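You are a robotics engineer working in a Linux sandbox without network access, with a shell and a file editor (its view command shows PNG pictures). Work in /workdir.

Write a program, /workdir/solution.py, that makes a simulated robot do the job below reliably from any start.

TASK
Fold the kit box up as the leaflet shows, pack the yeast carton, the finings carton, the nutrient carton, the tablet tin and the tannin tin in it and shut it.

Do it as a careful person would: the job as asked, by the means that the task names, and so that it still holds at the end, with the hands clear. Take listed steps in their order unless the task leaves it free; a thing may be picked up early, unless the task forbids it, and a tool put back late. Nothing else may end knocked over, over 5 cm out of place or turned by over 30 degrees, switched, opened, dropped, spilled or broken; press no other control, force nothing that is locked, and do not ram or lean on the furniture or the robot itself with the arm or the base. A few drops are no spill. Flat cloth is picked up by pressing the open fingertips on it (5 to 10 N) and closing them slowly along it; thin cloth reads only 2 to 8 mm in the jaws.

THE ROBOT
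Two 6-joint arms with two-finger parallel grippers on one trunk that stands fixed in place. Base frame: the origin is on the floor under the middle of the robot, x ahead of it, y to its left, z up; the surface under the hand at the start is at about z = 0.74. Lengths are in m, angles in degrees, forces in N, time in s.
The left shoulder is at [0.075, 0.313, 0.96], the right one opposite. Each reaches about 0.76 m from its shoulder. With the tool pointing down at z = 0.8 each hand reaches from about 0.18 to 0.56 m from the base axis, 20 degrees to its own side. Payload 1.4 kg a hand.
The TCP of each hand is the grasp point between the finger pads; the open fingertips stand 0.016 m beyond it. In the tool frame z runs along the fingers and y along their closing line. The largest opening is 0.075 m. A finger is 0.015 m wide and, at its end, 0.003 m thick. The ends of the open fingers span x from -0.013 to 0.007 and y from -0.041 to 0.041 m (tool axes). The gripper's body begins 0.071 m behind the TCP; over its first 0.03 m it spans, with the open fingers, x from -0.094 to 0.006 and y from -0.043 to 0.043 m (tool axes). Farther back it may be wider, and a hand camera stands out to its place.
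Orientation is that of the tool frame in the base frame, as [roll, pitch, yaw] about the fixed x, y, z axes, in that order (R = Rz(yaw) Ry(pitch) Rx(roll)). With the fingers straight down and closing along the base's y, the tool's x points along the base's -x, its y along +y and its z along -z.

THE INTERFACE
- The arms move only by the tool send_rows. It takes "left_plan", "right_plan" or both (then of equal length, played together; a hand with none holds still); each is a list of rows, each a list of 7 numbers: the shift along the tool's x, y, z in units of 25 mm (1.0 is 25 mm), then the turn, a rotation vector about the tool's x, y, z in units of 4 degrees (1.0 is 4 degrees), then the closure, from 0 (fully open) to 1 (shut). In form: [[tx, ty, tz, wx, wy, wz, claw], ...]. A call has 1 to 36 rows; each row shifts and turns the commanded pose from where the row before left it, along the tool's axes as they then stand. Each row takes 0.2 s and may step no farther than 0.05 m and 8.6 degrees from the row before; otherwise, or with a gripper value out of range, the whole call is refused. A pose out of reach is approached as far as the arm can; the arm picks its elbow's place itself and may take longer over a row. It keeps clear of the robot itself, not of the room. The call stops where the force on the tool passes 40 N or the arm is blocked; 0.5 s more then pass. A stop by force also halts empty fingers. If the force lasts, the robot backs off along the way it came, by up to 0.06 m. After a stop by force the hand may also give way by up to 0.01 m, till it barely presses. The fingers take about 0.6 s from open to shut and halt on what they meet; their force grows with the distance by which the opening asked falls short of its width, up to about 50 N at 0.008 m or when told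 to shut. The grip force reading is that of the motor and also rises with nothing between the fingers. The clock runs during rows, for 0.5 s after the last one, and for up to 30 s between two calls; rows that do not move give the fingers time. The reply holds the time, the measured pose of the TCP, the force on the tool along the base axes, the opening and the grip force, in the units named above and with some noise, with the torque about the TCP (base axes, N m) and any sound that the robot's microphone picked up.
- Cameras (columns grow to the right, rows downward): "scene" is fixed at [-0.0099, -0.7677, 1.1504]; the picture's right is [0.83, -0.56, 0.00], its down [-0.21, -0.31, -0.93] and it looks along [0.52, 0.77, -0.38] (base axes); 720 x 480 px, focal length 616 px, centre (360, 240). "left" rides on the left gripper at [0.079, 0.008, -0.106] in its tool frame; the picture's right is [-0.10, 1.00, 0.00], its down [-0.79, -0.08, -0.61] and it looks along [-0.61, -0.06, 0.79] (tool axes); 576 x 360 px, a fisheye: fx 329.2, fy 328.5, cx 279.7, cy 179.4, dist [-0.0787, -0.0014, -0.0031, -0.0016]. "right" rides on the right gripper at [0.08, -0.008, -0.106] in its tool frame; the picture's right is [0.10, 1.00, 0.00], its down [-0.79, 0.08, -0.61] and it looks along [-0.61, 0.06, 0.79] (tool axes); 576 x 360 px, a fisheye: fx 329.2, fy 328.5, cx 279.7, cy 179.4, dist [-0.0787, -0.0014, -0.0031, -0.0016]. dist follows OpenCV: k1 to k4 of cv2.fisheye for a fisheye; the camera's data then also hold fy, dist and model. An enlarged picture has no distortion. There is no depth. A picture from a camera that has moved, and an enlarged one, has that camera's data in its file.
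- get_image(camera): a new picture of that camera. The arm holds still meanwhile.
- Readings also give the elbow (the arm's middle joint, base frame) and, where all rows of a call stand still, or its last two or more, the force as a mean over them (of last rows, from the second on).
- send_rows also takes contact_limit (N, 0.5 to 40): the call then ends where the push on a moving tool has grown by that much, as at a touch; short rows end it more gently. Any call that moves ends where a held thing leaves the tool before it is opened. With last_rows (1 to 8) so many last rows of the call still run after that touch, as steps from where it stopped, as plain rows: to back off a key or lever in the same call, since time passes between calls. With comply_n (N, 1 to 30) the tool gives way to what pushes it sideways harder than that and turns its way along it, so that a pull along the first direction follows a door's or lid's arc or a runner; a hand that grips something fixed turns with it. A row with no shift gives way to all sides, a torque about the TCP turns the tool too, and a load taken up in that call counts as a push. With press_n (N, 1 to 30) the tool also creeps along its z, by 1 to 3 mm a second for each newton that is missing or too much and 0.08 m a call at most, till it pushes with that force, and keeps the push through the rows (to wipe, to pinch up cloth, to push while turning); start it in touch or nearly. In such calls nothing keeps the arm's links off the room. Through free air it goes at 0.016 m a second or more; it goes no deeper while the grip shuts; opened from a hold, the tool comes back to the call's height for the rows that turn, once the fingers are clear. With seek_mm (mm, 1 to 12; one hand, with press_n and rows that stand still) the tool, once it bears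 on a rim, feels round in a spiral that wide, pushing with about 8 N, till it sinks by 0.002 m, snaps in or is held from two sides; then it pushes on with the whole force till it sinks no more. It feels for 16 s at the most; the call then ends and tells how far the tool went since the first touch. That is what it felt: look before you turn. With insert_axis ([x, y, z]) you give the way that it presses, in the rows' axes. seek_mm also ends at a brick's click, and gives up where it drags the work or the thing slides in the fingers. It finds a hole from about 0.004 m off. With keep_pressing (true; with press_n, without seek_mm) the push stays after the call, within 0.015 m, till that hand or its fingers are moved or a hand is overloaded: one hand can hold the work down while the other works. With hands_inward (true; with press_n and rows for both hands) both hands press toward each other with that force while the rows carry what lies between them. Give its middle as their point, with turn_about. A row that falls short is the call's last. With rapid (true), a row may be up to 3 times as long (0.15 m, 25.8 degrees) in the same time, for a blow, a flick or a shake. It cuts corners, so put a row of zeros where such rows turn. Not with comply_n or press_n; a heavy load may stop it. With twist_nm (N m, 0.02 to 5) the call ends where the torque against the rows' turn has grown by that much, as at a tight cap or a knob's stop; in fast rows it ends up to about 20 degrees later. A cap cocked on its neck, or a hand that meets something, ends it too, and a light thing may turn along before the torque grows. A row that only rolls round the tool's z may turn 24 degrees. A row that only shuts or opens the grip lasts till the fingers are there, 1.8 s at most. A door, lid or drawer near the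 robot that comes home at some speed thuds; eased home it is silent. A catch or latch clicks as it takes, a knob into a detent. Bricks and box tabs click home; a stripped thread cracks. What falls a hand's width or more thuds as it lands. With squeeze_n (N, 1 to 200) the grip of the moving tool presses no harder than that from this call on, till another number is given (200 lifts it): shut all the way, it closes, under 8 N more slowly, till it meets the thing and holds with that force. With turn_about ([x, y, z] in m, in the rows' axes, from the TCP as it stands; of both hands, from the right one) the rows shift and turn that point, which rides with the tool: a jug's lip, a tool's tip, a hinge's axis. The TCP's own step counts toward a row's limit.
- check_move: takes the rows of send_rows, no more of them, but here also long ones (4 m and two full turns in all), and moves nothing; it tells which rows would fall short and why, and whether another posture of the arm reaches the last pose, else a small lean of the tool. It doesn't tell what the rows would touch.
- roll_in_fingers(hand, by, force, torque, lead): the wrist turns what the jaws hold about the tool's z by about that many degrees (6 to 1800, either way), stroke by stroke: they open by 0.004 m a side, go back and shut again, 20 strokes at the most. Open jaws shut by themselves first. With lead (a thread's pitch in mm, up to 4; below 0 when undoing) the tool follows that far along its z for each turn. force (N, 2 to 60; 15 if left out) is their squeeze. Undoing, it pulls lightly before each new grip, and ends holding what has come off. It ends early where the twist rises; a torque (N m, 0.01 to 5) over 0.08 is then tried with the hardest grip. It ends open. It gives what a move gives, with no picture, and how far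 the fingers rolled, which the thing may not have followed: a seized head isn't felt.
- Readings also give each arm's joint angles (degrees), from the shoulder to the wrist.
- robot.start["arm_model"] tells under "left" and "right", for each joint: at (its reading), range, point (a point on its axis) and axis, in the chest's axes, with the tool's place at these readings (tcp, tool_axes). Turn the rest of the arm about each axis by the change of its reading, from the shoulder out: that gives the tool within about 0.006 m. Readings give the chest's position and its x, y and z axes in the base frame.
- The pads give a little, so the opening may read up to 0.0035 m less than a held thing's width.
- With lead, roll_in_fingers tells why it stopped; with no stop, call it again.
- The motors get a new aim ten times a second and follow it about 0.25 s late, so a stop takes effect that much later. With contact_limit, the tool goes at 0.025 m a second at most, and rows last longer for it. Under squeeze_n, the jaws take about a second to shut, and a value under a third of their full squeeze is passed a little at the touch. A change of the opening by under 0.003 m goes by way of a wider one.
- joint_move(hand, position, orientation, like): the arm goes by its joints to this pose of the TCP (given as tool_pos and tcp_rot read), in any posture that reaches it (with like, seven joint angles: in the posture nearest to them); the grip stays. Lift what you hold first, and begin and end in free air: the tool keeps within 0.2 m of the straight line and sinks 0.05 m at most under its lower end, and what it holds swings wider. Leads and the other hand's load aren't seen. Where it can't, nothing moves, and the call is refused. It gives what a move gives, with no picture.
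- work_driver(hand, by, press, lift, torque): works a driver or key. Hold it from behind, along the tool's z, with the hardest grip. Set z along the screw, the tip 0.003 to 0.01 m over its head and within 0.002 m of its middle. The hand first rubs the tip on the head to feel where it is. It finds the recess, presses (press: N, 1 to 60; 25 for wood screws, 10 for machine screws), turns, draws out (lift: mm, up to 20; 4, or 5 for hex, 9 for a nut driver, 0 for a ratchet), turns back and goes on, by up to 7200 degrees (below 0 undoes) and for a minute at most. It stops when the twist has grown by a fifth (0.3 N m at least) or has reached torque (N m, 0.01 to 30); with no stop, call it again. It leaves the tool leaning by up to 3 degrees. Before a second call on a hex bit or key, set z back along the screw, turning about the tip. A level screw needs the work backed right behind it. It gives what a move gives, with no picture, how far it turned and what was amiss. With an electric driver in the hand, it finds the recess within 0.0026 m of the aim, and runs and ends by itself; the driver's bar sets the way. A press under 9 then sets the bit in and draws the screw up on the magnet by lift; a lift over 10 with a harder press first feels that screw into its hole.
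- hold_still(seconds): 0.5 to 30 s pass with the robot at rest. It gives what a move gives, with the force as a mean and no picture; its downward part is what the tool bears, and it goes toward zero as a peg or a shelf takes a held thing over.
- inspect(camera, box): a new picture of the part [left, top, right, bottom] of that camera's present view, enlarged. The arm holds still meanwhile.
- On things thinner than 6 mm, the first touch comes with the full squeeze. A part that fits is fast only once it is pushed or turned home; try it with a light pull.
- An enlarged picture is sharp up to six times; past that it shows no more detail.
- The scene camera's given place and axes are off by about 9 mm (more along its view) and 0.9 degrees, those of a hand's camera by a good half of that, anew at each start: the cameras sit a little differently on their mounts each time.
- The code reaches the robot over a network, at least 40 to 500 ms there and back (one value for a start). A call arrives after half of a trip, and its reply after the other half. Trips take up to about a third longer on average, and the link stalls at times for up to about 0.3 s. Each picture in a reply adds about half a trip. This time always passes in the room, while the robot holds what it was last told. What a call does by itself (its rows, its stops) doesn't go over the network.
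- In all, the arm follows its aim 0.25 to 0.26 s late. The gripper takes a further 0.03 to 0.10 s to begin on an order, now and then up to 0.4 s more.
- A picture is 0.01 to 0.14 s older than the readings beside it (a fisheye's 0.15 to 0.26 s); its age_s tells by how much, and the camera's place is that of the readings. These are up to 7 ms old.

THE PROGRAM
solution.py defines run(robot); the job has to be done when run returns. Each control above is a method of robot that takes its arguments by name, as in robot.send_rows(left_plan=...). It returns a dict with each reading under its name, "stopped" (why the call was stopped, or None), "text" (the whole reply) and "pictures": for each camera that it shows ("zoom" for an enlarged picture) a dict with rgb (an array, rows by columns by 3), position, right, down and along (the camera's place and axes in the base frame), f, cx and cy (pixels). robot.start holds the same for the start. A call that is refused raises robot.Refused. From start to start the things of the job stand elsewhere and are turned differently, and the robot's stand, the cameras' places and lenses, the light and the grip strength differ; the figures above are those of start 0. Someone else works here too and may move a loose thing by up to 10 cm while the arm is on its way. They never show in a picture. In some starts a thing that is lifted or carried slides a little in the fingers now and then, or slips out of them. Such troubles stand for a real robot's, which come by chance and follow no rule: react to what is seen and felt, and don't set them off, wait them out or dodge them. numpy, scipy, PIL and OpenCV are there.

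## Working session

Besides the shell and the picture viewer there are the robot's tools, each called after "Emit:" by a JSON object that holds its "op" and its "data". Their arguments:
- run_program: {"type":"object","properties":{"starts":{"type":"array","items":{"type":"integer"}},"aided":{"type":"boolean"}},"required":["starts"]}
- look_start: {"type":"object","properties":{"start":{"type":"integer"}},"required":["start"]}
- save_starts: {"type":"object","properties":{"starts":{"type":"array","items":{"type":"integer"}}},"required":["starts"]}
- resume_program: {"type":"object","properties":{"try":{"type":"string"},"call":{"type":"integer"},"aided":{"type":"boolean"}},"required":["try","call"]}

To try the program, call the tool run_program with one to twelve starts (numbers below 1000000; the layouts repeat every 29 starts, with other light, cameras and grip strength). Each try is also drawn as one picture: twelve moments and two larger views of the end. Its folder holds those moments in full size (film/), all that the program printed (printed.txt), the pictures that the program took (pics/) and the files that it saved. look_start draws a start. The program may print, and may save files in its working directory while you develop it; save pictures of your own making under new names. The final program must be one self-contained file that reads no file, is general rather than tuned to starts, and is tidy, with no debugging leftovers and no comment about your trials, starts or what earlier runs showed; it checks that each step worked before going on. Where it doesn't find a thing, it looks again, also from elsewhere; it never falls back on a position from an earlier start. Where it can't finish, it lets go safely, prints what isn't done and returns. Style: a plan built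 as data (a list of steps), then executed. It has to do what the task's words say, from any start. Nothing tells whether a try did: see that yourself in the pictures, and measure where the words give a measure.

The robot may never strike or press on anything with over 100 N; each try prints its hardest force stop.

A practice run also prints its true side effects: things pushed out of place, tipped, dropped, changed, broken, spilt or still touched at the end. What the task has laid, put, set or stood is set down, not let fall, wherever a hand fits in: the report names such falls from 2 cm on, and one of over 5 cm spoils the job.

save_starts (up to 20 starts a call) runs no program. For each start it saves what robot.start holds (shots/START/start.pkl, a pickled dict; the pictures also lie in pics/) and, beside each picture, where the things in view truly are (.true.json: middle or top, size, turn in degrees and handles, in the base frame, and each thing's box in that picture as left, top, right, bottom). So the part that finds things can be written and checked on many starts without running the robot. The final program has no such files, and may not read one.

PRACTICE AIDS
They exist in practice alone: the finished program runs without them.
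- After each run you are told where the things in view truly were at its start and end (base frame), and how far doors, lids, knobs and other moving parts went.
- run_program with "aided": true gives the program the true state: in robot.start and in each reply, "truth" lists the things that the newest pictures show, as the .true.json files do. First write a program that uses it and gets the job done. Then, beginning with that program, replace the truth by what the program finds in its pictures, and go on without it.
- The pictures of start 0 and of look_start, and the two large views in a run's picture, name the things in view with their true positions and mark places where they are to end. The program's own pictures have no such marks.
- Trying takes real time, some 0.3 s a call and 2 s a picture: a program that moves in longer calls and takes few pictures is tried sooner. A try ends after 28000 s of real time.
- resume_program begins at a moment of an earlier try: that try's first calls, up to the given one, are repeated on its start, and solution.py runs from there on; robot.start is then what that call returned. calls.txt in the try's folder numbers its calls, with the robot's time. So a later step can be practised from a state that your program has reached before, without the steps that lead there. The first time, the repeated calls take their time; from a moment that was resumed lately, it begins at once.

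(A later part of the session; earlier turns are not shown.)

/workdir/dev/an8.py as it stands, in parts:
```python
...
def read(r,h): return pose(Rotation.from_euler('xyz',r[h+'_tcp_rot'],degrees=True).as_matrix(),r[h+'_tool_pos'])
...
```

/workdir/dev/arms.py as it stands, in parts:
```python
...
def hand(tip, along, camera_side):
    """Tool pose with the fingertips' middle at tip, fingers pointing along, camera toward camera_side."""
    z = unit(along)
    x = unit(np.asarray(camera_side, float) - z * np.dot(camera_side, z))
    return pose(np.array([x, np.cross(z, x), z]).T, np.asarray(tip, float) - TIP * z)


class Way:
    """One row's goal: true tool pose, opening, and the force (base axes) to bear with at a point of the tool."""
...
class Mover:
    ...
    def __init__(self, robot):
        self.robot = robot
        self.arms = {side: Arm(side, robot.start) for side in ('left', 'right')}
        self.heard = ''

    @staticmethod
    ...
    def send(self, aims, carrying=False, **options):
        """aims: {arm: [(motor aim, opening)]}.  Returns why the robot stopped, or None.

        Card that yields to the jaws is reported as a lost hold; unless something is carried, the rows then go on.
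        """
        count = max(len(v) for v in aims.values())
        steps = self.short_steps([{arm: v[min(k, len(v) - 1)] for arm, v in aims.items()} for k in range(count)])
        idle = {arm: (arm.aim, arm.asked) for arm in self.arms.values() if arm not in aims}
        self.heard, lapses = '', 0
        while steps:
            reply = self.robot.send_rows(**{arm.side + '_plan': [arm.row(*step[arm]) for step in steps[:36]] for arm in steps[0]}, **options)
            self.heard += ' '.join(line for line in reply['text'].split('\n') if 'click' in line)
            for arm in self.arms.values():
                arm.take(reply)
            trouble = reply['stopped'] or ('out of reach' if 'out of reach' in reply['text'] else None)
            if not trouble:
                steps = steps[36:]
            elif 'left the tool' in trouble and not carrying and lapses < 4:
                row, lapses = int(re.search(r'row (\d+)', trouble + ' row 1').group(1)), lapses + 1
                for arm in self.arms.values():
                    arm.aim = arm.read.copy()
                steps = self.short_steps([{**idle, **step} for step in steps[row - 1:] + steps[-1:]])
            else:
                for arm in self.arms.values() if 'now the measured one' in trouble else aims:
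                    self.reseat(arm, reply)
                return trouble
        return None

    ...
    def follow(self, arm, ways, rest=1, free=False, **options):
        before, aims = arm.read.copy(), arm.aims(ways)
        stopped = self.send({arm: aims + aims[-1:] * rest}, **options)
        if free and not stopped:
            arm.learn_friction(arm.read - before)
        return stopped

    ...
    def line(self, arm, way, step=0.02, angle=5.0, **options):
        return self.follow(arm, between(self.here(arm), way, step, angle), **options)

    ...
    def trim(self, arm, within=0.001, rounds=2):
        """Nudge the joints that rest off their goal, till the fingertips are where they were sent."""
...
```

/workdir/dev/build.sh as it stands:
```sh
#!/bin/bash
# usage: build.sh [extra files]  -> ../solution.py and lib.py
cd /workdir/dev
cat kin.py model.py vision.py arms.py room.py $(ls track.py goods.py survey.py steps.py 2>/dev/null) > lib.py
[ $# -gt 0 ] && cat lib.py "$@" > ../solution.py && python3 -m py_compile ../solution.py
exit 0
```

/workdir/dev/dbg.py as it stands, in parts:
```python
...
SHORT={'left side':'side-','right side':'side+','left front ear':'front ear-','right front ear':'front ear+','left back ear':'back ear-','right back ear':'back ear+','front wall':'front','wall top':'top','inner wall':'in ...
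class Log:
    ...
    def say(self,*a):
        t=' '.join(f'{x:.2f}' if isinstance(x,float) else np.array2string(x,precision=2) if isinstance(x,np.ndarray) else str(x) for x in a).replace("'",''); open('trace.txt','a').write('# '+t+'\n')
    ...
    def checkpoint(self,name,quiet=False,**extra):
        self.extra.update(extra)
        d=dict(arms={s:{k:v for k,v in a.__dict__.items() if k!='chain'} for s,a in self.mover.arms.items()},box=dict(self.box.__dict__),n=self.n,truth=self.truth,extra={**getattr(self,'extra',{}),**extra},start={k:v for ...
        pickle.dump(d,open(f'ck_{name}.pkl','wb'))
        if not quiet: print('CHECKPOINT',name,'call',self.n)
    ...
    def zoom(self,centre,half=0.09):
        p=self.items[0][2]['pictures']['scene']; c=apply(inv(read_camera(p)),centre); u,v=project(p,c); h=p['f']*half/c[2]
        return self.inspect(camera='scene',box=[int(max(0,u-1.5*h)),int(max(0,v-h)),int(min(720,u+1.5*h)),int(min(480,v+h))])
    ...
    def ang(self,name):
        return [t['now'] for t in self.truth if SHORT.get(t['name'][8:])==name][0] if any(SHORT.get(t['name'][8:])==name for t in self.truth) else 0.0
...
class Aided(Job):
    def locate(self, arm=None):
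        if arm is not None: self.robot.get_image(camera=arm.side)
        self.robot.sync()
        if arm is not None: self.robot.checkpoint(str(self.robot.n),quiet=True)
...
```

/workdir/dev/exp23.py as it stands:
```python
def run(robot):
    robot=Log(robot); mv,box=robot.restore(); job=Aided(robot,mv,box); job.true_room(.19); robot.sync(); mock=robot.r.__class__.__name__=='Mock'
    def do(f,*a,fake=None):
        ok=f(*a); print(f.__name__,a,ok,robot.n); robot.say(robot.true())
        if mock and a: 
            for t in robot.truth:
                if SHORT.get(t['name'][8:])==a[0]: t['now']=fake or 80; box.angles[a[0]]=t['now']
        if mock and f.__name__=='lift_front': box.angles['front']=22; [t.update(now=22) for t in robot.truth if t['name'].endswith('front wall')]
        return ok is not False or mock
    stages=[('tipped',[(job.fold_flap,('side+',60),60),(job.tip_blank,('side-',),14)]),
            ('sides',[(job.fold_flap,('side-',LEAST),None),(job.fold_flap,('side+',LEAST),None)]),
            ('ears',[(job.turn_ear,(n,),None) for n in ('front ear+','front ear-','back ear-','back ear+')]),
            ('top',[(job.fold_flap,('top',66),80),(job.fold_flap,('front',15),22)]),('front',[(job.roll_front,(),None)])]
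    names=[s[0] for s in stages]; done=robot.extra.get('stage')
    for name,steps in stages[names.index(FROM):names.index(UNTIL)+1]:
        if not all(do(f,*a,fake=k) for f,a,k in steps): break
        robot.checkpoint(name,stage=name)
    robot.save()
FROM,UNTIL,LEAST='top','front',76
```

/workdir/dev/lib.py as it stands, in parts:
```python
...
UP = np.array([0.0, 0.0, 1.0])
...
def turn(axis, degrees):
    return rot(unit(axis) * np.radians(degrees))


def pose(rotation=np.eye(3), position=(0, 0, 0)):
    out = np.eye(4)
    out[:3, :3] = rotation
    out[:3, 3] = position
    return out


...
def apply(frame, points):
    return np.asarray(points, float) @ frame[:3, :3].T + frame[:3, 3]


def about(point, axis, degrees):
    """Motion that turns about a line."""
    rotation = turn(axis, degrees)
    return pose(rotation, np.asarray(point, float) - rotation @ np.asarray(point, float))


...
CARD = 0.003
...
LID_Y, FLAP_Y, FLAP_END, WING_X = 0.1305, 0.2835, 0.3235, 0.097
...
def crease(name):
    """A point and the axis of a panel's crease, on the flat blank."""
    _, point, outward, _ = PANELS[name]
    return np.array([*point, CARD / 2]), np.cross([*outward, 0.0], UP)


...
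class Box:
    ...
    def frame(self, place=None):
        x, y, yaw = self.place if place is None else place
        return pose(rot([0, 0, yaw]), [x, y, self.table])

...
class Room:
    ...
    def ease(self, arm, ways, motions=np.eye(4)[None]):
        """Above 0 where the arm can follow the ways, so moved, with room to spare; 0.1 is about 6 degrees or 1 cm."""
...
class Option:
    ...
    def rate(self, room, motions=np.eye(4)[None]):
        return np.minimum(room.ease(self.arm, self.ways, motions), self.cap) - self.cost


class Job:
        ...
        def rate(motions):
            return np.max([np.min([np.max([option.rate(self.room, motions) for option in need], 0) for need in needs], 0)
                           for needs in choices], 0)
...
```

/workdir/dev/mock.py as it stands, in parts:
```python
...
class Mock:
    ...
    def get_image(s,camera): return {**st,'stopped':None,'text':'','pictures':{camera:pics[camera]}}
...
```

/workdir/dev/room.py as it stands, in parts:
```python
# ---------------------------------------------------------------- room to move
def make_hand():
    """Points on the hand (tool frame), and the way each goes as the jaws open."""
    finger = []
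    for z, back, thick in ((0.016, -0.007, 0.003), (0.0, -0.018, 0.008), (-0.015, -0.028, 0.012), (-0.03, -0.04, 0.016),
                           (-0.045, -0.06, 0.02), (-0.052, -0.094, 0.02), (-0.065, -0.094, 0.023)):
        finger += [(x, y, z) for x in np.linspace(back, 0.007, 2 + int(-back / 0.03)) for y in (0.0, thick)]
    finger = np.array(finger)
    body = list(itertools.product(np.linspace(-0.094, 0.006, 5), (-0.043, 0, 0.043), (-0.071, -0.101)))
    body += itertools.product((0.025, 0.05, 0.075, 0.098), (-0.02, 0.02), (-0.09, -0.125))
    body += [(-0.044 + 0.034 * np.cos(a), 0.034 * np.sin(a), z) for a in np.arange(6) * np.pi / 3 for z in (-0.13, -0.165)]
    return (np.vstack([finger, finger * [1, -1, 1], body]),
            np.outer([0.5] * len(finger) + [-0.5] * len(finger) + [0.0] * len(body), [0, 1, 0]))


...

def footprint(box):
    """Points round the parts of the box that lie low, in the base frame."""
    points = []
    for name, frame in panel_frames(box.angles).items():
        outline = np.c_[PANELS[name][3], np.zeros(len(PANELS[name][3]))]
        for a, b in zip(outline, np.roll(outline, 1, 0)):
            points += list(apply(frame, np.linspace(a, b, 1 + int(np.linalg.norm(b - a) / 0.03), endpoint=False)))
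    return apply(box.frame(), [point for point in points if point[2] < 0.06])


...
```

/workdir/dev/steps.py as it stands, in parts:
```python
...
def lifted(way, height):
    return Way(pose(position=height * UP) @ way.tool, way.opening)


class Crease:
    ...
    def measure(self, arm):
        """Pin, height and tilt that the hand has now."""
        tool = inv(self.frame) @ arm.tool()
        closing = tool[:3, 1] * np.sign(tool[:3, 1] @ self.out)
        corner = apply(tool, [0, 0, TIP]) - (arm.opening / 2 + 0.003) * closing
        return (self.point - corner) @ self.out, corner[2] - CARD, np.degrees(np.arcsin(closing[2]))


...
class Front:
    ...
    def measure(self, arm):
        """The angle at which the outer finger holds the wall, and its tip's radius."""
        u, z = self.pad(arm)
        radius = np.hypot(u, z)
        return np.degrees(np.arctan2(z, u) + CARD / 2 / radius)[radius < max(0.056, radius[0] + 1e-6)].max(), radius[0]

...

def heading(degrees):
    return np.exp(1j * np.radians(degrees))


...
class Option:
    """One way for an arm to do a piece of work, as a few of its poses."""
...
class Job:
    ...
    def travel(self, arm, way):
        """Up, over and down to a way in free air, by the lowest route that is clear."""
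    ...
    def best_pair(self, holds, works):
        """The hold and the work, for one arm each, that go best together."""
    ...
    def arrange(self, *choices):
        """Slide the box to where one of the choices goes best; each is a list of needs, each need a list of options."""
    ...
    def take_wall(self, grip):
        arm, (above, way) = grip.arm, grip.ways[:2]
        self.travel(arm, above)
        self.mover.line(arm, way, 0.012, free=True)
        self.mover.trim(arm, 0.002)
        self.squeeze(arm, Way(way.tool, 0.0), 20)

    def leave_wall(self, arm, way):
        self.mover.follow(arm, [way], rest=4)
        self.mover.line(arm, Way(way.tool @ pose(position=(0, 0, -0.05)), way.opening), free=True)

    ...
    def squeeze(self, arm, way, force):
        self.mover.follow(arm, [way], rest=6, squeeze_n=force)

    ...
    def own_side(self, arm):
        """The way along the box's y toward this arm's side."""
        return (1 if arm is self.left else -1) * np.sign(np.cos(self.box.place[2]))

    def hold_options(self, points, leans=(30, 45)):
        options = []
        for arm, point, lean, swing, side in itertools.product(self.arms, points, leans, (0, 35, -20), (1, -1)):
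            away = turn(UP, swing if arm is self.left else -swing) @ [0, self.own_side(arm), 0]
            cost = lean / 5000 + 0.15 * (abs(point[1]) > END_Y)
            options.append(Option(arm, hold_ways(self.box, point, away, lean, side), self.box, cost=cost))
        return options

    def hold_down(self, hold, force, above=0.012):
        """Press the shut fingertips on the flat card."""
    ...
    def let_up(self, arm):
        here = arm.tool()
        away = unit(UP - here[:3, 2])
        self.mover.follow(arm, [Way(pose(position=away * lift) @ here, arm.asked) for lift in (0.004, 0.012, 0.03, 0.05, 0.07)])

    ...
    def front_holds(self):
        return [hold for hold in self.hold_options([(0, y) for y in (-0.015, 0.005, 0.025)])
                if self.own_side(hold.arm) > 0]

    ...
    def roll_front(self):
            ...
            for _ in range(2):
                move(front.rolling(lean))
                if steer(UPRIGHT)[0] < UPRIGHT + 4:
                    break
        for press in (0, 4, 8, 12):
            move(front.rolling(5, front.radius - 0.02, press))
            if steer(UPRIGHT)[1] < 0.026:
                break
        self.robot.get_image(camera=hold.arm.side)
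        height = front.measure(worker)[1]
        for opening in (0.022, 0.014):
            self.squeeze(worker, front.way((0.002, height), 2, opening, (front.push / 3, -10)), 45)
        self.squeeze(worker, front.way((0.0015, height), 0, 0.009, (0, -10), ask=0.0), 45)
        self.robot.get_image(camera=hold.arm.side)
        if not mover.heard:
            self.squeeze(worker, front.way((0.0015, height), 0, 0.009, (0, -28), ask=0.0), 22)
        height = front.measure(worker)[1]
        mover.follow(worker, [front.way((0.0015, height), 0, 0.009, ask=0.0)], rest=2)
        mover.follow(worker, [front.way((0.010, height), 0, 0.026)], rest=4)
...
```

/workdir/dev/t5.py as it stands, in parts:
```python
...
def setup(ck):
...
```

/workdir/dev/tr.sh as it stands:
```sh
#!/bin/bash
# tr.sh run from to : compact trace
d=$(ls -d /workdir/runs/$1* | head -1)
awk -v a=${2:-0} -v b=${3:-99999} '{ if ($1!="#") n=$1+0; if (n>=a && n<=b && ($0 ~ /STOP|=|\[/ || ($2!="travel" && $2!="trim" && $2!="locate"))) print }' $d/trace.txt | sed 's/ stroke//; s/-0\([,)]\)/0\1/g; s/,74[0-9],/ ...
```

```bash
cd /workdir/dev; ./tr.sh 056 402 442 170
```

```text
405 take_wall R(106,5,23) m(-1,5,0) z(-12,0) F(-1,0,2) o29.8 g0
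408 squeeze R(105,-1,22) m(1,0,-2) z(-13,0) F(0,1,1) o2.5 g18 box=419,-249,-172,0
409 slide R(104,0,28) m(2,0,1) z(-13,0) F(1,2,0) o2.3 g18 box=378,-159,-172,1 side+=76
410 trim R(105,-1,27) m(-1,-1,1) z(-13,0) F(0,2,0) o2.3 g18 box=381,-157,-172,1
411 leave_wal R(108,2,24) m(2,1,1) z(-13,0) F(0,0,1) o29.7 g0 box=381,-157,-172,0
412 leave_wal R(115,1,75) m(-2,0,3) z(-13,-1) F(0,1,-2) o29.7 g0
# front 0.14 0.00 1
417 hold_down R(5,24,3) m(5,-1,-1) z(-16,-25) F(0,1,20) o0.0 g0
420 roll_fron L(5,-130,47) m(5,-4,-4) z(1,44) F(1,-1,1) o66.2 g0
421 roll_fron L(-1,-112,33) m(-1,0,2) z(0,45) F(1,-2,1) o66.2 g0
422 roll_fron L(0,-83,50) m(0,1,-1) z(0,46) F(0,-4,-3) o66.4 g2 front=46 fe-=72
#    goal 48 est 47.64 r 34.72 push -0.04
423 roll_fron L(1,-81,55) m(1,-1,-3) z(0,50) F(0,-2,-4) o66.5 g3 front=52 fe-=75
#    goal 62 est 56.66 r 35.20 push -0.57
424 roll_fron L(1,-75,63) m(1,-1,0) z(0,55) F(1,-4,-1) o66.4 g2 fe+=82 front=66 fe-=80
#    goal 74 est 71.97 r 36.52 push -0.77
425 roll_fron L(0,-71,66) m(0,-2,1) z(0,58) F(0,-7,1) o66.5 g1 fe+=86 front=77 top=55 fe-=89
#    goal 85 est 81.47 r 37.40 push -1.13
426 move L(1,-73,61) m(1,2,5) z(0,59) F(1,-3,1) o43.5 g1 fe+=94 front=83 top=51 fe-=96
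#    goal 85 est 88.31 r 40.95 push -0.80
427 move L(0,-69,54) m(0,5,1) z(0,49) F(0,-3,-1) o40.6 g2 fe+=103 front=90 fe-=105
#    goal 85 est 92.72 r 36.92 push -0.02
428 move L(0,-69,54) m(0,5,1) z(0,49) F(0,-3,-1) o40.6 g2
#    goal 85 est 92.79 r 36.94 push 0.76
429 move L(-2,-69,53) m(-2,4,3) z(0,39) F(2,-4,3) o37.7 g2 side+=79 front=88 top=60 inner=11
#    goal 85 est 91.02 r 39.36 push 1.36
430 move L(-2,-69,53) m(-2,4,3) z(0,39) F(2,-4,4) o37.7 g2
#    goal 85 est 90.84 r 39.26 push 1.94
431 move L(-3,-68,47) m(-3,4,1) z(0,29) F(2,-2,6) o35.1 g4 side+=84 fe+=106 top=72 inner=14 fe-=110
#    goal 85 est 90.50 r 37.25 push 2.49
432 move L(-3,-68,47) m(-3,4,1) z(0,29) F(1,-2,8) o35.0 g3
#    goal 85 est 90.40 r 37.42 push 3.03
433 move L(-3,-71,42) m(-3,1,-1) z(-1,18) F(1,-1,8) o32.0 g3 side+=91 fe+=100 front=85 top=90 inner=16 fe-=103
#    goal 85 est 86.75 r 35.61 push 3.21
434 move L(-4,-70,45) m(-4,2,5) z(0,7) F(1,-1,12) o32.1 g1
#    goal 85 est 87.25 r 41.33 push 3.43
435 move L(-5,-68,45) m(-4,2,22) z(0,7) F(2,-3,18) o31.5 g0 inner=19 fe-=102
#    goal 85 est 90.16 r 41.34 push 3.95
436 move L(-5,-68,45) m(-5,2,22) z(0,7) F(0,-1,21) o31.6 g1 top=88 inner=21
#    goal 85 est 89.72 r 41.34 push 4.42
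437 move L(-4,-70,42) m(-4,1,19) z(0,6) F(1,-2,26) o31.6 g1 inner=24 fe-=100
#    goal 85 est 87.94 r 38.99 push 4.71
438 move L(-3,-71,39) m(-3,0,17) z(0,6) F(0,-2,27) o31.6 g1 fe+=99 top=86 inner=27
#    goal 85 est 86.01 r 36.40 push 4.82
439 roll_fron get_image
440 squeeze L(-4,-72,17) m(-4,2,-21) z(-1,2) F(2,0,4) o21.7 g2 fe+=90 front=89 top=97 inner=62 fe-=90
441 squeeze L(-4,-74,16) m(-4,4,-21) z(-1,3) F(-2,7,4) o17.7 g31 top=86 inner=78
442 squeeze L(-3,-72,18) m(-3,7,-20) z(0,2) F(2,-5,4) o17.1 g45 side+=89 top=84 inner=81
```

```bash
cd /workdir/dev; cp steps.py steps_v5.py; python3 - <<'E'
s=open('room.py').read()
s=s.replace('''def make_hand():
    """Points on the hand (tool frame), and the way each goes as the jaws open."""
    finger = []
    for z, back, thick in ((0.016, -0.007, 0.003), (0.0, -0.018, 0.008), (-0.015, -0.028, 0.012), (-0.03, -0.04, 0.016),
                           (-0.045, -0.06, 0.02), (-0.052, -0.094, 0.02), (-0.065, -0.094, 0.023)):
''','''# A finger from its end on: place along the tool's z, its back along x, its thickness
FINGER = np.array([(0.016, -0.007, 0.003), (0.0, -0.018, 0.008), (-0.015, -0.028, 0.012), (-0.03, -0.04, 0.016),
                   (-0.045, -0.06, 0.02), (-0.052, -0.094, 0.02), (-0.065, -0.094, 0.023)])


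def make_hand():
    """Points on the hand (tool frame), and the way each goes as the jaws open."""
    finger = []
    for z, back, thick in FINGER:
''')
s=s.replace('''def footprint(box):''','''def finger_edges(tool, opening):
    """Points close together along the fingers' outer edges."""
    rows = np.vstack([np.linspace(a, b, 8, endpoint=False) for a, b in zip(FINGER[:4], FINGER[1:])])
    return apply(tool, [(x, side * (opening / 2 + thick), z) for z, back, thick in rows for x in (back, 0.007) for side in (1, -1)])


def footprint(box):''')
open('room.py','w').write(s)
s=open('steps.py').read()
i=s.index("        self.robot.get_image(camera=hold.arm.side)\n        height = front.measure(worker)[1]\n        for opening in (0.022")
s=s[:i]+'''        for opening in (0.026, 0.022, 0.018, 0.014):
            height = front.measure(worker)[1]
            if height < 0.026:
                break
            self.squeeze(worker, front.way((0.002, height), 2, opening, (front.push / 3, -10)), 45)
        locked = self.lock_front(worker, front)
        self.let_up(hold.arm)
        self.locate(worker)
        return locked

    def lock_front(self, arm, front):
        """With the jaws astride the rolled wall: squeeze it till its tabs find the slots, then press them home."""
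        mover = self.mover

        def astride(opening, press=0.0, height=None, lean=0.0, ask=None):
            return front.way((0.0015 + max(0.0, opening - 0.02) / 2, height or front.measure(arm)[1]), lean, opening, (0, -press), ask=ask)
        for attempt in range(4):
            if attempt:
                self.locate(arm)
                front.frame = self.box.frame()
                mover.line(arm, astride(0.06, height=0.075), free=True)
                mover.line(arm, astride(0.06, height=0.03), 0.01)
            mover.follow(arm, [astride(arm.opening, ask=arm.asked)], rest=2)
            mover.line(arm, astride(max(0.024, arm.opening), height=0.01), 0.005, rest=2)
            for lean in (0, 4, -4):
                self.squeeze(arm, astride(0.012, -4, lean=lean, ask=0.0), 200)
                if arm.opening < 0.0098:
                    break
            for opening in (0.0102, 0.0135, 0.017):
                mover.follow(arm, [astride(0.01, ask=opening)], rest=4)
            mover.follow(arm, [astride(0.03)], rest=2)
            mover.line(arm, astride(0.03, height=0.072), free=True)
            if self.press_ridge(arm, front):
                return True
        return False

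    def press_ridge(self, arm, front):
        """Press the rolled wall's top with the shut fingertips; True if both tabs click."""
        mover, clicks = self.mover, self.mover.clicks

        def at(height, press=0.0):
            return front.way((-0.005, height), 0, 0.0, (0, -press))
        self.squeeze(arm, at(0.066), 30)
        mover.trim(arm)
        mover.follow(arm, [at(0.06), at(0.055)] + [at(0.052, press) for press in (3, 3, 8)], rest=2)
        if front.measure(arm)[1] > 0.044:
            mover.follow(arm, [at(0.052, press) for press in (14, 20, 26)], rest=3)
        mover.follow(arm, [at(0.052, 8), at(0.056), at(0.075), at(0.1)])
        return mover.clicks >= clicks + 2

    # ---- the lid
    def floor_holds(self):
        return [hold for hold in self.hold_options([(0, y) for y in (0.0, 0.02, 0.035)]) if self.own_side(hold.arm) > 0]

    def lifting_options(self):
        options = []
        for arm, along, side, lean in itertools.product(self.arms, (0, -0.04, 0.04), (1, -1), (0, -25, 25)):
            if self.own_side(arm) > 0:
                ways = [flap_grip(self.box, back, along, side, lean) for back in (self.box.angles['back'], 28, 55)]
                options.append(Option(arm, [lifted(ways[0], 0.04)] + ways, self.box, ('flap',), abs(lean) / 1000 + abs(along) / 2,
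                                      how=(along, side, lean)))
        return options

    def lift_lid(self):
        """One hand holds the floor down, the other takes the tuck flap and lifts the lid by it."""
        mover = self.mover
        for _ in range(3):
            if self.box.angles['back'] > 18:
                return True
            self.arrange([self.front_holds(), self.lifting_options()])
            score, hold, lift = self.best_pair(self.front_holds(), self.lifting_options())
            arm = lift.arm
            self.robot.say('lift', arm.side, score, lift.how['how'])
            self.hold_down(hold, 20)
            self.take_wall(lift)
            ways = [flap_grip(self.box, back, *lift.how['how'], 0.0) for back in np.linspace(self.box.angles['back'], 60, 16)]
            mover.follow(arm, ways[1:], rest=2)
            mover.follow(arm, ways[:6:-1], rest=2)
            self.leave_wall(arm, Way(ways[7].tool, 0.03))
            self.let_up(hold.arm)
            self.locate(arm)
        return False

    def pushing_options(self, end):
        options, start = [], self.box.angles['back'] + self.box.angles['lid']
        for arm, camera, swing in itertools.product(self.arms, (0, 90, -90), (0, -20, 20)):
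            if self.own_side(arm) > 0:
                lid = Lid(self.box, camera, swing)
                ways = lid.nearing(start) + [lid.way(angle) for angle in np.linspace(start, end, 5)]
                options.append(Option(arm, ways, self.box, ('lid', 'flap'), abs(swing) / 1000 + abs(camera) / 3000, lid=lid))
        return options

    def shut_lid(self):
        mover = self.mover
        self.arrange([self.front_holds(), self.pushing_options(180)])
        score, hold, work = self.best_pair(self.front_holds(), self.pushing_options(115))
        arm, lid = work.arm, work.how['lid']
        self.robot.say('shut', score, lid.camera, lid.swing)
        self.hold_down(hold, 20)
        self.travel(arm, work.ways[0])
        self.locate(arm)
        lid.frame, start = self.box.frame(), self.box.angles['back'] + self.box.angles['lid']
        for way in lid.nearing(start)[1:]:
            mover.line(arm, way, 0.012, free=True)
        angle = start
        for goal in (60, 80, 100, 115, 125, 132, 139, 146, 153, 160):
            mover.follow(arm, [lid.way(a, np.interp(a - start, [0, 25], [0, 2.5])) for a in np.linspace(angle, goal, int((goal - angle) / 4) + 2)[1:]])
            angle = goal
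            if goal == 115:
                self.let_up(hold.arm)
            if goal in (115, 139, 160):
                self.robot.get_image(camera=hold.arm.side)
                self.robot.zoom(self.box.frame()[:3, 3] + 0.08 * UP, 0.13)
                self.robot.checkpoint(str(self.robot.n), quiet=True, lid=(lid.camera, lid.swing, lid.frame))
'''
s=s.replace('''def heading(degrees):''','''def flap_grip(box, back, along, camera_side, lean, opening=0.03):
    """The way to hold the tuck flap from above, with the back wall raised to this angle."""
    tool = hand([along, FLAP_Y + 0.018, CARD / 2], turn(UP, lean) @ [0, -1, 0], [camera_side, 0, 0])
    return Way(box.panel('flap', back=back) @ tool, opening)


class Lid:
    """The lid, pushed from behind by the fingers; its angle is that of the back wall and its own together.

    camera is the hand's turn about its fingers, swing its turn about the vertical.
    """

    def __init__(self, box, camera, swing):
        self.frame, self.camera, self.swing, self.rest = box.frame(), camera, swing, box.angles['lid']
        self.opening = 0.0 if camera else 0.04

    def way(self, angle, push=0.0, off=0.0):
        back = min(90.0, angle - max(self.rest, 3 * push))
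        panel = about(*crease('back'), back) @ about(*crease('lid'), angle - back)
        slant = turn(UP, self.swing) @ turn([-1, 0, 0], np.interp(angle, [30, 100, 160], [55, 35, 12]))
        tool = hand(np.zeros(3), slant @ -UP, slant @ turn(UP, self.camera) @ [0, -1, 0])
        edges = finger_edges(tool, self.opening) @ panel[:3, :3]
        tip = apply(panel, [0, FLAP_Y - 0.028, -edges[edges[:, 1] < 0.028, 2].max() - off])
        return Way(self.frame @ pose(position=tip) @ tool, self.opening, (self.frame @ panel)[:3, 2] * push)

    def nearing(self, angle):
        way = self.way(angle, off=0.008)
        behind = Way(pose(position=self.frame[:3, 1] * 0.05) @ way.tool, way.opening)
        return [lifted(behind, 0.05), behind, way]


def heading(degrees):''')
open('steps.py','w').write(s)
s=open('arms.py').read()
s=s.replace("        self.heard = ''\n","        self.clicks = 0\n").replace("self.heard, lapses = '', 0","lapses = 0")
s=s.replace("""            self.heard += ' '.join(line for line in reply['text'].split('\\n') if 'click' in line)""","""            self.clicks += sum(line.count('click') for line in reply['text'].split('\\n') if line.startswith('heard'))""")
open('arms.py','w').write(s)
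s=open('exp23.py').read()
s=s.replace("('front',[(job.roll_front,(),None)])]","('front',[(job.roll_front,(),None)]),\n            ('flaps',[(job.fold_flap,(n,76),None) for n in ('wing+','wing-','flap')]),('lifted',[(job.lift_lid,(),None)]),('shut',[(job.shut_lid,(),None)])]")
s=s.replace("        if mock and f.__name__=='lift_front': box.angles['front']=22; [t.update(now=22) for t in robot.truth if t['name'].endswith('front wall')]\n","""        for fn,ang in (('roll_front',{'front':90,'top':85,'inner':95,'side+':89,'side-':89,'front ear+':90,'front ear-':90}),('lift_lid',{'back':28})):
            if mock and f.__name__==fn:
                box.angles.update(ang); [t.update(now=ang[SHORT[t['name'][8:]]]) for t in robot.truth if SHORT.get(t['name'][8:]) in ang]
""")
s=s.replace("FROM,UNTIL,LEAST='top','front',76","FROM,UNTIL,LEAST='front','shut',76")
open('exp23.py','w').write(s)
E
grep -n "heard" steps.py dbg.py; ./ck.sh runs/056_start12 top; ./build.sh dbg.py state.py exp23.py; time python3 mock.py runs/056_start12 401; grep '^#' /tmp/mock/trace.txt | grep -v goal | cut -c1-150 | head -40
```

```text
resume at call 401
roll_front () False 502
CHECKPOINT front call 502
fold_flap ('wing+', 76) False 853
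fold_flap ('wing-', 76) False 1148
fold_flap ('flap', 76) False 1294
CHECKPOINT flaps call 1294
# arrange [-0.22] [0.14] [-40.  90.   0.] 0.00
# front -0.22 0.03 -1
# {box: (421, -248, 742, -172.0, 0), side+: 77.5, front ear+: 76.9, back ear+: 68.6, front: 20.5, top: 58.1, inner: 9.3, side-: 75.7, wing-: 1.3, back
# arrange [0.04] [0.15] [-40.  90.   0.] -10.00
# wing+ right 35 [0.04] [ 97. 205.   0.] [-0. -1. -0.]
# arrange [0.04] [0.15] [-40.  90.   0.] -10.00
# wing+ right 35 [0.04] [ 97. 205.   0.] [-0. -1. -0.]
# arrange [0.04] [0.15] [-40.  90.   0.] -10.00
# wing+ right 35 [0.04] [ 97. 205.   0.] [-0. -1. -0.]
# arrange [0.04] [0.15] [-40.  90.   0.] -10.00
# wing+ right 35 [0.04] [ 97. 205.   0.] [-0. -1. -0.]
# arrange [0.04] [0.15] [-40.  90.   0.] -10.00
# wing+ right 35 [0.04] [ 97. 205.   0.] [-0. -1. -0.]
# arrange [0.04] [0.15] [-40.  90.   0.] -10.00
# wing+ right 35 [0.04] [ 97. 205.   0.] [-0. -1. -0.]
# arrange [0.04] [0.15] [-40.  90.   0.] -10.00
# wing+ right 35 [0.04] [ 97. 205.   0.] [-0. -1. -0.]
# arrange [0.04] [0.15] [-40.  90.   0.] -10.00
# wing+ right 35 [0.04] [ 97. 205.   0.] [-0. -1. -0.]
# arrange [0.04] [0.15] [-40.  90.   0.] -10.00
# wing+ right 35 [0.04] [ 97. 205.   0.] [-0. -1. -0.]
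# arrange [0.04] [0.15] [-40.  90.   0.] -10.00
# wing+ right 35 [0.04] [ 97. 205.   0.] [-0. -1. -0.]
# arrange [0.04] [0.15] [-40.  90.   0.] -10.00
# wing+ right 35 [0.04] [ 97. 205.   0.] [-0. -1. -0.]
# arrange [0.04] [0.15] [-40.  90.   0.] -10.00
# wing+ right 35 [0.04] [ 97. 205.   0.] [-0. -1. -0.]
# arrange [0.04] [0.15] [-40.  90.   0.] -10.00
# wing+ right 35 [0.04] [ 97. 205.   0.] [-0. -1. -0.]
# arrange [0.04] [0.15] [-40.  90.   0.] -10.00
# wing+ right 35 [0.04] [ 97. 205.   0.] [-0. -1. -0.]
# {box: (421, -248, 742, -172.0, 0), side+: 89, front ear+: 90, back ear+: 68.6, front: 90, top: 85, inner: 95, side-: 89, wing-: 1.3, back ear-: 73.9
# arrange [-0.01] [0.15] [0. 0. 0.] -10.00
# wing- right 49 [-0.01] [-97. 205.   0.] [0. 1. 0.]
# arrange [-0.01] [0.15] [0. 0. 0.] -10.00
# wing- right 49 [-0.01] [-97. 205.   0.] [0. 1. 0.]
# arrange [-0.01] [0.15] [0. 0. 0.] -10.00
# wing- right 49 [-0.01] [-97. 205.   0.] [0. 1. 0.]
# arrange [-0.01] [0.15] [0. 0. 0.] -10.00
# wing- right 49 [-0.01] [-97. 205.   0.] [0. 1. 0.]Traceback (most recent call last):
  File "/workdir/dev/mock.py", line 31, in <module>
    m=Mock(); runpy.run_path('/workdir/solution.py')['run'](m); print('mock calls',m.n)
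              ~~~~~~~~~~~~~~~~~~~~~~~~~~~~~~~~~~~~~~~~~~~~~^^^
  File "/workdir/solution.py", line 1772, in run
    if not all(do(f,*a,fake=k) for f,a,k in steps): break
           ~~~^^^^^^^^^^^^^^^^^^^^^^^^^^^^^^^^^^^^
  File "/workdir/solution.py", line 1772, in <genexpr>
    if not all(do(f,*a,fake=k) for f,a,k in steps): break
               ~~^^^^^^^^^^^^^
  File "/workdir/solution.py", line 1757, in do
    ok=f(*a); print(f.__name__,a,ok,robot.n); robot.say(robot.true())
  File "/workdir/solution.py", line 1473, in lift_lid
    arm = lift.arm
          ^^^^^^^^
AttributeError: 'NoneType' object has no attribute 'arm'

real	1m8.620s
user	1m4.183s
sys	0m3.875s
```

```bash
cd /workdir/dev; python3 - <<'E'
s=open('steps.py').read()
s=s.replace("for y in (0.0, 0.02, 0.035)]) if self.own_side(hold.arm) > 0]","for y in (0.0, 0.02, 0.035)]) if self.own_side(hold.arm) < 0]")
i=s.index("    def lift_lid(self):")
s=s[:i]+s[i:].replace("self.front_holds()","self.floor_holds()")
open('steps.py','w').write(s)
s=open('exp23.py').read()
s=s.replace("        ok=f(*a);","        if mock and f.__name__=='fold_flap': box.angles[a[0]]=80; [t.update(now=80) for t in robot.truth if SHORT.get(t['name'][8:])==a[0]]\n        ok=f(*a);")
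open('exp23.py','w').write(s)
E
./build.sh dbg.py state.py exp23.py; time python3 mock.py runs/056_start12 401; grep '^#' /tmp/mock/trace.txt | grep -v 'goal\|box' | cut -c1-150 | head -40
```

```text
roll_front () False 502
CHECKPOINT front call 502
fold_flap ('wing+', 76) True 502
fold_flap ('wing-', 76) True 502
fold_flap ('flap', 76) True 502
CHECKPOINT flaps call 502
lift_lid () False 551
CHECKPOINT lifted call 551
shut_lid () None 590
CHECKPOINT shut call 590
mock calls 172
# arrange [-0.22] [0.14] [-40.  90.   0.] 0.00
# front -0.22 0.03 -1
# arrange [0.06] [0.06] [0. 0. 0.] 0.00
# lift right 0.07 (0.04, 1, 0)
# arrange [0.06] [0.06] [0. 0. 0.] 0.00
# lift right 0.07 (0.04, 1, 0)
# arrange [0.06] [0.06] [0. 0. 0.] 0.00
# lift right 0.07 (0.04, 1, 0)
# arrange [-0.56] [0.07] [ 0. 60.  0.] -20.00
# shut -0.59 0 -20
real	0m21.790s
user	0m20.384s
sys	0m1.255s
```

```bash
cd /workdir/dev; cat > t6.py <<'E'
from t5 import *
job,box=setup('/workdir/runs/056_start12/ck_top.pkl')
box.angles.update({'front':90,'top':85,'inner':95,'side+':89,'side-':89,'front ear+':90,'front ear-':90,'wing+':79,'wing-':79,'flap':79,'back':28})
for place in ((.381,-.158,-172),(.381,-.08,-172),(.42,-.05,180),(.36,0,180),(.42,-.1,160)):
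    box.place=np.array([place[0],place[1],np.radians(place[2])]); print(place)
    for o in sorted(job.pushing_options(180),key=lambda o:-o.rate(job.room)[0])[:4]:
        print('  ',o.how['lid'].camera,o.how['lid'].swing,round(o.cap,2),np.array([job.room.ease(o.arm,[w])[0] for w in o.ways]))
E
python3 t6.py
```

```text
(0.381, -0.158, -172)
   0 -20 0.15 [-0.1 -0.   0.2  0.2  0.4  0.5  0.1 -0.1]
   90 -20 0.15 [-0.3 -0.2  0.1  0.1  0.3  0.6  0.7  0.9]
   0 0 0.15 [-0.6 -0.6 -0.3 -0.3  0.1  0.4  0.5  0.3]
   90 0 0.15 [-0.7 -0.6 -0.4 -0.4 -0.   0.3  0.6  0.8]
(0.381, -0.08, -172)
   90 -20 0.15 [0.1 0.2 0.5 0.5 0.6 0.7 0.7 0.9]
   0 0 0.15 [-0.2 -0.2  0.1  0.1  0.3  0.5  0.2  0.1]
   0 -20 0.15 [ 0.2  0.3  0.6  0.6  0.6  0.1 -0.2 -0.3]
   90 0 0.15 [-0.4 -0.3 -0.  -0.   0.2  0.4  0.6  0.7]
(0.42, -0.05, 180)
   90 -20 0.15 [0.5 0.6 0.6 0.6 0.8 0.8 0.7 0.6]
   0 0 0.15 [ 0.   0.2  0.3  0.3  0.5  0.3  0.  -0.1]
   90 0 0.15 [-0.1  0.1  0.3  0.3  0.4  0.5  0.5  0.4]
   0 20 0.15 [-0.4 -0.3 -0.1 -0.1  0.1  0.3  0.4  0.3]
(0.36, 0, 180)
   90 0 0.15 [0.2 0.4 0.6 0.6 0.7 0.7 0.6 0.6]
   90 -20 0.15 [0.6 0.6 0.6 0.6 0.8 1.  0.8 0.7]
   0 20 0.15 [-0.   0.1  0.3  0.2  0.3  0.5  0.2  0.1]
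   90 20 0.15 [-0.1  0.1  0.2  0.2  0.3  0.4  0.4  0.4]
(0.42, -0.1, 160)
   90 0 0.15 [0.3 0.2 0.3 0.3 0.7 0.8 0.7 0.7]
   0 20 0.15 [0.1 0.2 0.4 0.4 0.4 0.5 0.2 0.1]
   90 20 0.15 [0.  0.2 0.3 0.3 0.4 0.5 0.5 0.5]
   90 -20 0.15 [ 0.2 -0.1  0.1  0.1  0.7  1.   0.8  0.9]
```

```bash
cd /workdir/dev; python3 - <<'E'
s=open('steps.py').read()
s=s.replace("itertools.product(self.arms, (0, 90, -90), (0, -20, 20))","itertools.product(self.arms, (0, 45, -45, 90, -90), (0, -20, 20, -40, 40))")
s=s.replace("        self.opening = 0.0 if camera else 0.04\n","").replace("finger_edges(tool, self.opening)","finger_edges(tool, 0.0)").replace("@ tool, self.opening, (self.frame @ panel)","@ tool, 0.0, (self.frame @ panel)")
open('steps.py','w').write(s)
E
./build.sh dbg.py state.py exp23.py; python3 t6.py | head -10
```

```text
(0.381, -0.158, -172)
   45 -40 0.15 [0.3 0.5 0.6 0.6 0.7 0.8 0.5 0.4]
   90 -40 0.15 [0.3 0.4 0.6 0.6 0.7 0.8 0.8 1. ]
   0 -20 0.15 [-0.1 -0.   0.2  0.2  0.4  0.4  0.1 -0.1]
   45 -20 0.15 [-0.3 -0.2  0.1  0.1  0.4  0.6  0.8  0.7]
(0.381, -0.08, -172)
   45 -20 0.15 [0.1 0.3 0.5 0.5 0.6 0.8 0.6 0.5]
   45 -40 0.15 [0.6 0.6 0.6 0.6 0.8 0.5 0.2 0.1]
   90 -40 0.15 [0.6 0.6 0.6 0.6 0.8 1.  0.9 0.9]
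   90 -20 0.15 [0.1 0.2 0.5 0.5 0.6 0.7 0.7 0.9]
```

Emit:
{"op": "resume_program", "data": {"try": "056_start12", "call": 401, "aided": true}}

```text
start 12: the program ran to its end; ended at 1085 s after 100 calls; force stops 0; side effects: none; picture: runs/060_start12/film.png
truly, at the start (base frame, m): kit box middle [0.392, -0.08, 0.741], turned 173.0 degrees; yeast carton middle [0.502, 0.306, 0.754], turned -12.0 degrees; kit box inside top [0.392, -0.082, 0.743], turned 173.0 degrees; finings carton middle [0.528, 0.227, 0.755], turned -12.0 degrees; nutrient carton middle [0.472, 0.165, 0.755], turned -12.0 degrees; tablet tin middle [0.594, 0.287, 0.755], turned -12.0 degrees; tannin tin middle [0.564, 0.146, 0.755], turned -12.0 degrees; kit box right side middle [0.267, -0.064, 0.741], turned to 0.0 degrees (shut 90.0, open 0.0); kit box right front ear middle [0.281, 0.042, 0.741], turned to -0.0 degrees (shut 90.0, open 0.0); kit box right back ear middle [0.254, -0.169, 0.741], turned to 0.0 degrees (shut 90.0, open 0.0); kit box front wall middle [0.406, 0.025, 0.741], turned to -0.0 degrees (shut 90.0, open 0.0); kit box wall top middle [0.409, 0.053, 0.741], turned to -0.0 degrees (shut 90.0, open 0.0); kit box inner wall middle [0.413, 0.08, 0.741], turned to -0.0 degrees (shut 90.0, open 0.0); kit box back wall middle [0.379, -0.186, 0.741], turned to -0.0 degrees (shut 90.0, open 0.0); kit box right lid wing middle [0.251, -0.274, 0.741], turned to 0.0 degrees (shut 90.0, open 0.0); kit box left side middle [0.518, -0.096, 0.741], turned to 0.0 degrees (shut 90.0, open 0.0)
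truly, at the end (base frame, m): kit box middle [0.381, -0.157, 0.741], turned -172.0 degrees; yeast carton middle [0.502, 0.306, 0.754], turned -12.0 degrees; kit box inside top [0.381, -0.158, 0.743], turned -172.0 degrees; finings carton middle [0.528, 0.227, 0.755], turned -12.0 degrees; nutrient carton middle [0.472, 0.165, 0.755], turned -12.0 degrees; tablet tin middle [0.594, 0.287, 0.755], turned -12.0 degrees; tannin tin middle [0.564, 0.146, 0.755], turned -12.0 degrees; kit box inner wall middle [0.365, -0.045, 0.79], turned to 50.0 degrees (shut 90.0, open 0.0); kit box right back ear middle [0.314, -0.255, 0.77], turned to 68.5 degrees (shut 90.0, open 0.0); kit box wall top middle [0.363, -0.032, 0.768], turned to 48.2 degrees (shut 90.0, open 0.0); kit box back wall middle [0.396, -0.262, 0.742], turned to 0.0 degrees (shut 90.0, open 0.0); kit box front wall middle [0.367, -0.054, 0.753], turned to 27.5 degrees (shut 90.0, open 0.0); kit box right side middle [0.277, -0.172, 0.766], turned to 81.4 degrees (shut 90.0, open 0.0); kit box right front ear middle [0.293, -0.084, 0.77], turned to 77.1 degrees (shut 90.0, open 0.0); kit box left front ear middle [0.447, -0.059, 0.771], turned to 70.9 degrees (shut 90.0, open 0.0); kit box left back ear middle [0.473, -0.231, 0.771], turned to 73.7 degrees (shut 90.0, open 0.0)
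truly, parts that move: kit box right side turns from 90 (shut) to 0 (open) degrees: 0 at the start, 0 to 91.7 on the way, 81.4 at the end; kit box right front ear turns from 90 (shut) to 0 (open) degrees: -0 at the start, -0 to 106.3 on the way, 77.1 at the end; kit box right back ear turns from 90 (shut) to 0 (open) degrees: 0 at the start, 0 to 68.6 on the way, 68.5 at the end; kit box front wall turns from 90 (shut) to 0 (open) degrees: -0 at the start, -0 to 90.5 on the way, 27.5 at the end; kit box wall top turns from 90 (shut) to 0 (open) degrees: -0 at the start, -0 to 96.2 on the way, 48.2 at the end; kit box inner wall turns from 90 (shut) to 0 (open) degrees: -0 at the start, -0 to 111.9 on the way, 50 at the end; kit box back wall turns from 90 (shut) to 0 (open) degrees: -0 at the start, -0.1 to 0.2 on the way, 0 at the end; kit box right lid wing turns from 90 (shut) to 0 (open) degrees: 0 at the start, 0 to 0.2 on the way, 0.2 at the end
roll_front () False 501
```

```bash
cd /workdir/dev; ./tr.sh 060 432 466 150
```

```text
432 move L(-3,-69,48) m(-3,3,2) z(-1,29) F(1,-2,6) o34.9 g4
#    goal 85 est 89.41 r 38.02 push 2.93
433 move L(-3,-71,39) m(-3,1,-3) z(-1,18) F(2,-1,7) o31.9 g2 side+=92 fe+=96 front=85 top=92 inner=19 fe-=89
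#    goal 85 est 86.57 r 33.17 push 3.09
434 move L(-4,-71,42) m(-4,1,2) z(-1,7) F(1,-1,11) o32.0 g1 inner=22
#    goal 85 est 86.36 r 38.83 push 3.23
435 move L(-5,-69,41) m(-5,1,18) z(0,6) F(2,-3,17) o31.9 g1 fe+=95 top=90 inner=28
#    goal 85 est 88.38 r 37.72 push 3.57
436 move L(-5,-74,9) m(-5,-4,-13) z(-1,4) F(0,0,16) o32.5 g4 side+=90 fe+=90 front=89 top=96 inner=64
#    goal 85 est 79.02 r 10.13 push 2.97
437 lock_fron L(-4,-66,6) m(-4,8,-6) z(-1,1) F(2,-2,-1) o29.8 g4 inner=58
438 lock_fron L(-5,-65,6) m(-5,8,-5) z(-1,1) F(0,0,0) o30.4 g4
439 squeeze L(-5,-76,6) m(-5,2,1) z(-1,1) F(-2,4,-4) o8.7 g49 side+=88 top=71 inner=109
440 lock_fron L(-6,-75,6) m(-6,3,0) z(-1,1) F(-2,4,0) o10.6 g3 top=70
441 lock_fron L(-6,-76,6) m(-7,2,0) z(-1,1) F(-1,3,0) o13.2 g0
442 lock_fron L(-6,-78,6) m(-6,0,0) z(-1,1) F(1,-1,0) o17.4 g0
443 lock_fron L(-4,-71,10) m(-4,2,2) z(-1,1) F(2,-3,0) o29.4 g0
444 lock_fron L(-3,-71,68) m(-3,3,-5) z(0,0) F(0,0,-1) o29.4 g0
445 squeeze L(-2,-77,69) m(-2,0,2) z(0,0) F(-2,4,0) o0.0 g22
448 press_rid L(-2,-90,29) m(-2,-13,-24) z(0,-3) F(0,0,1) o0.0 g22
449 press_rid L(-6,-84,89) m(-6,-7,-12) z(-1,-1) F(2,-2,-1) o0.0 g23
451 lock_fron L(-8,-76,81) m(-8,-3,4) z(-2,0) F(0,0,1) o60.3 g0
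452 lock_fron L(-6,-75,34) m(-6,-2,3) z(-1,-1) F(0,1,1) o60.3 g0
453 lock_fron L(-4,-76,40) m(-4,-3,-2) z(-1,-1) F(-1,1,-1) o60.3 g0
454 lock_fron L(-4,-75,14) m(-4,-2,3) z(-1,-1) F(0,-1,1) o60.3 g0 inner=108
455 squeeze L(-3,-77,13) m(-3,0,-15) z(-1,-1) F(-4,7,-9) o8.4 g59 inner=110
456 lock_fron L(-5,-75,19) m(-6,4,6) z(-2,1) F(0,1,1) o10.5 g0 inner=108
457 lock_fron L(-4,-77,20) m(-4,1,1) z(-1,0) F(1,0,-1) o13.4 g0
458 lock_fron L(-5,-77,20) m(-5,1,1) z(-1,0) F(-1,1,-1) o17.3 g0
459 lock_fron L(-4,-75,20) m(-4,-2,-1) z(-1,0) F(2,-3,0) o30.4 g0
460 lock_fron L(-4,-74,74) m(-5,-1,1) z(-1,0) F(0,0,-2) o30.4 g0
461 squeeze L(-2,-79,69) m(-2,-2,2) z(-1,-1) F(-2,3,0) o0.0 g23
464 press_rid L(0,-78,52) m(0,-2,-1) z(0,0) F(0,0,8) o0.0 g23
465 press_rid L(0,-79,50) m(0,-3,-3) z(0,0) F(1,-2,28) o0.0 g24
466 press_rid L(-2,-78,89) m(-2,-1,-12) z(1,0) F(1,-1,-1) o0.0 g23
```

```bash
cd /workdir/dev; ./tr.sh 060 467 501 130; ./tr.sh 059 466 476 130
```

```text
468 lock_fron L(-1,-73,77) m(-1,1,1) z(0,1) F(-1,0,1) o60.4 g0
469 lock_fron L(0,-69,40) m(0,4,9) z(0,1) F(-1,0,1) o60.4 g0
470 lock_fron L(5,-74,40) m(5,-1,-3) z(1,0) F(0,0,-1) o60.4 g0
471 lock_fron L(3,-68,19) m(3,5,8) z(0,1) F(0,0,1) o60.4 g0
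472 squeeze L(2,-76,16) m(2,1,-9) z(1,0) F(-4,7,-6) o8.5 g59 inner=112
473 lock_fron L(1,-74,28) m(1,4,13) z(1,1) F(0,2,8) o11.6 g16 top=73 inner=100
474 lock_fron L(0,-75,27) m(0,3,-1) z(1,2) F(-1,4,-3) o17.1 g1 inner=92
475 lock_fron L(-1,-73,28) m(-1,5,2) z(1,2) F(1,1,1) o17.1 g1 inner=89
476 lock_fron L(0,-68,31) m(0,5,4) z(1,2) F(2,-3,1) o29.9 g0 front=86 top=66 inner=72
477 lock_fron L(3,-72,71) m(3,1,-3) z(1,1) F(0,-1,-1) o29.9 g0 side+=84 fe+=83 front=52 top=53 inner=60 fe-=83
478 squeeze L(5,-78,66) m(5,-1,-1) z(1,0) F(-2,3,0) o0.0 g34
481 press_rid L(-3,-77,56) m(-3,-1,2) z(-1,0) F(1,0,9) o0.0 g34
482 press_rid L(-2,-78,54) m(-2,-1,1) z(-1,0) F(1,0,28) o0.0 g34 inner=61
483 press_rid L(-1,-81,87) m(-1,-4,-14) z(0,-1) F(-1,1,-1) o0.0 g34 side+=86 front=50
485 lock_fron L(1,-76,74) m(1,-3,-2) z(0,0) F(-1,1,1) o59.9 g0
486 lock_fron L(-1,-78,44) m(-1,-5,13) z(-1,-1) F(-1,0,3) o60.1 g1 side+=84 fe+=80 front=42 top=56 fe-=80
487 lock_fron L(-1,-79,47) m(-1,-7,-5) z(-1,-1) F(0,0,-1) o59.8 g0
488 lock_fron L(-2,-88,29) m(-2,-15,18) z(-2,-3) F(-1,-3,5) o60.4 g2 side+=82 fe+=75 front=18 top=61 fe-=72
489 squeeze L(-1,-116,58) m(0,-40,9) z(0,-7) F(1,-5,0) o2.2 g59 fe+=77 front=35 top=36 inner=27
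490 lock_fron L(-7,-93,65) m(-7,-15,-3) z(-1,-2) F(0,-1,-1) o10.0 g0 front=28 top=48 inner=50
491 lock_fron L(-8,-90,67) m(-8,-12,0) z(-1,-2) F(-1,1,0) o13.1 g0
492 lock_fron L(-9,-88,69) m(-9,-10,0) z(-1,-1) F(0,0,-1) o17.1 g0
493 lock_fron L(-4,-75,74) m(-4,-2,3) z(-2,0) F(2,-4,0) o30.1 g0
494 lock_fron L(-4,-75,79) m(-4,-2,5) z(-2,0) F(3,-5,0) o30.1 g0
495 squeeze L(-1,-82,65) m(-1,-6,-2) z(-1,-2) F(-2,3,0) o0.0 g32
498 press_rid L(8,-84,28) m(8,-7,-25) z(2,-2) F(0,0,0) o0.0 g32
499 press_rid L(3,-79,92) m(3,-3,-9) z(1,-1) F(1,-1,-2) o0.0 g33
500 let_up R(21,40,62) m(7,1,-9) z(-14,-27) F(0,0,-2) o0.0 g0
# {box: (381, -157, 741, -172.0, 0), side+: 81.4, front ear+: 77.1, back ear+: 68.5, front: 27.5, top: 48.2, inner: 50.0, side-: 7
466 run L(-7,-77,2) m(-5,0,1) z(0,1) F(0,0,0) o15.0 g0 top=76 inner=103
467 run L(-8,-72,8) m(-6,4,3) z(-1,1) F(3,-4,0) o29.7 g0
468 run L(-8,-74,70) m(-5,2,-6) z(0,0) F(0,-1,0) o29.7 g0
469 run L(-4,-80,62) m(-1,-4,-9) z(1,-1) F(-2,2,0) o0.2 g46 inner=101
470 trim L(-4,-77,65) m(-1,-1,-5) z(0,0) F(0,0,-1) o0.2 g45 top=78
472 run L(-3,-75,52) m(0,0,-1) z(0,0) F(1,-2,9) o0.2 g45 top=81 inner=98 [heard: click, click]
473 run L(-3,-75,52) m(0,1,-1) z(0,0) F(0,-1,17) o0.2 g46
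474 run L(-2,-76,52) m(1,-1,-1) z(0,0) F(-1,-1,25) o0.2 g46
475 run L(-1,-77,50) m(1,-1,-3) z(0,0) F(0,-1,28) o0.2 g45 top=83 inner=96
476 let_up L(0,-78,119) m(1,-1,0) z(-1,0) F(-1,0,-1) o0.2 g46
```

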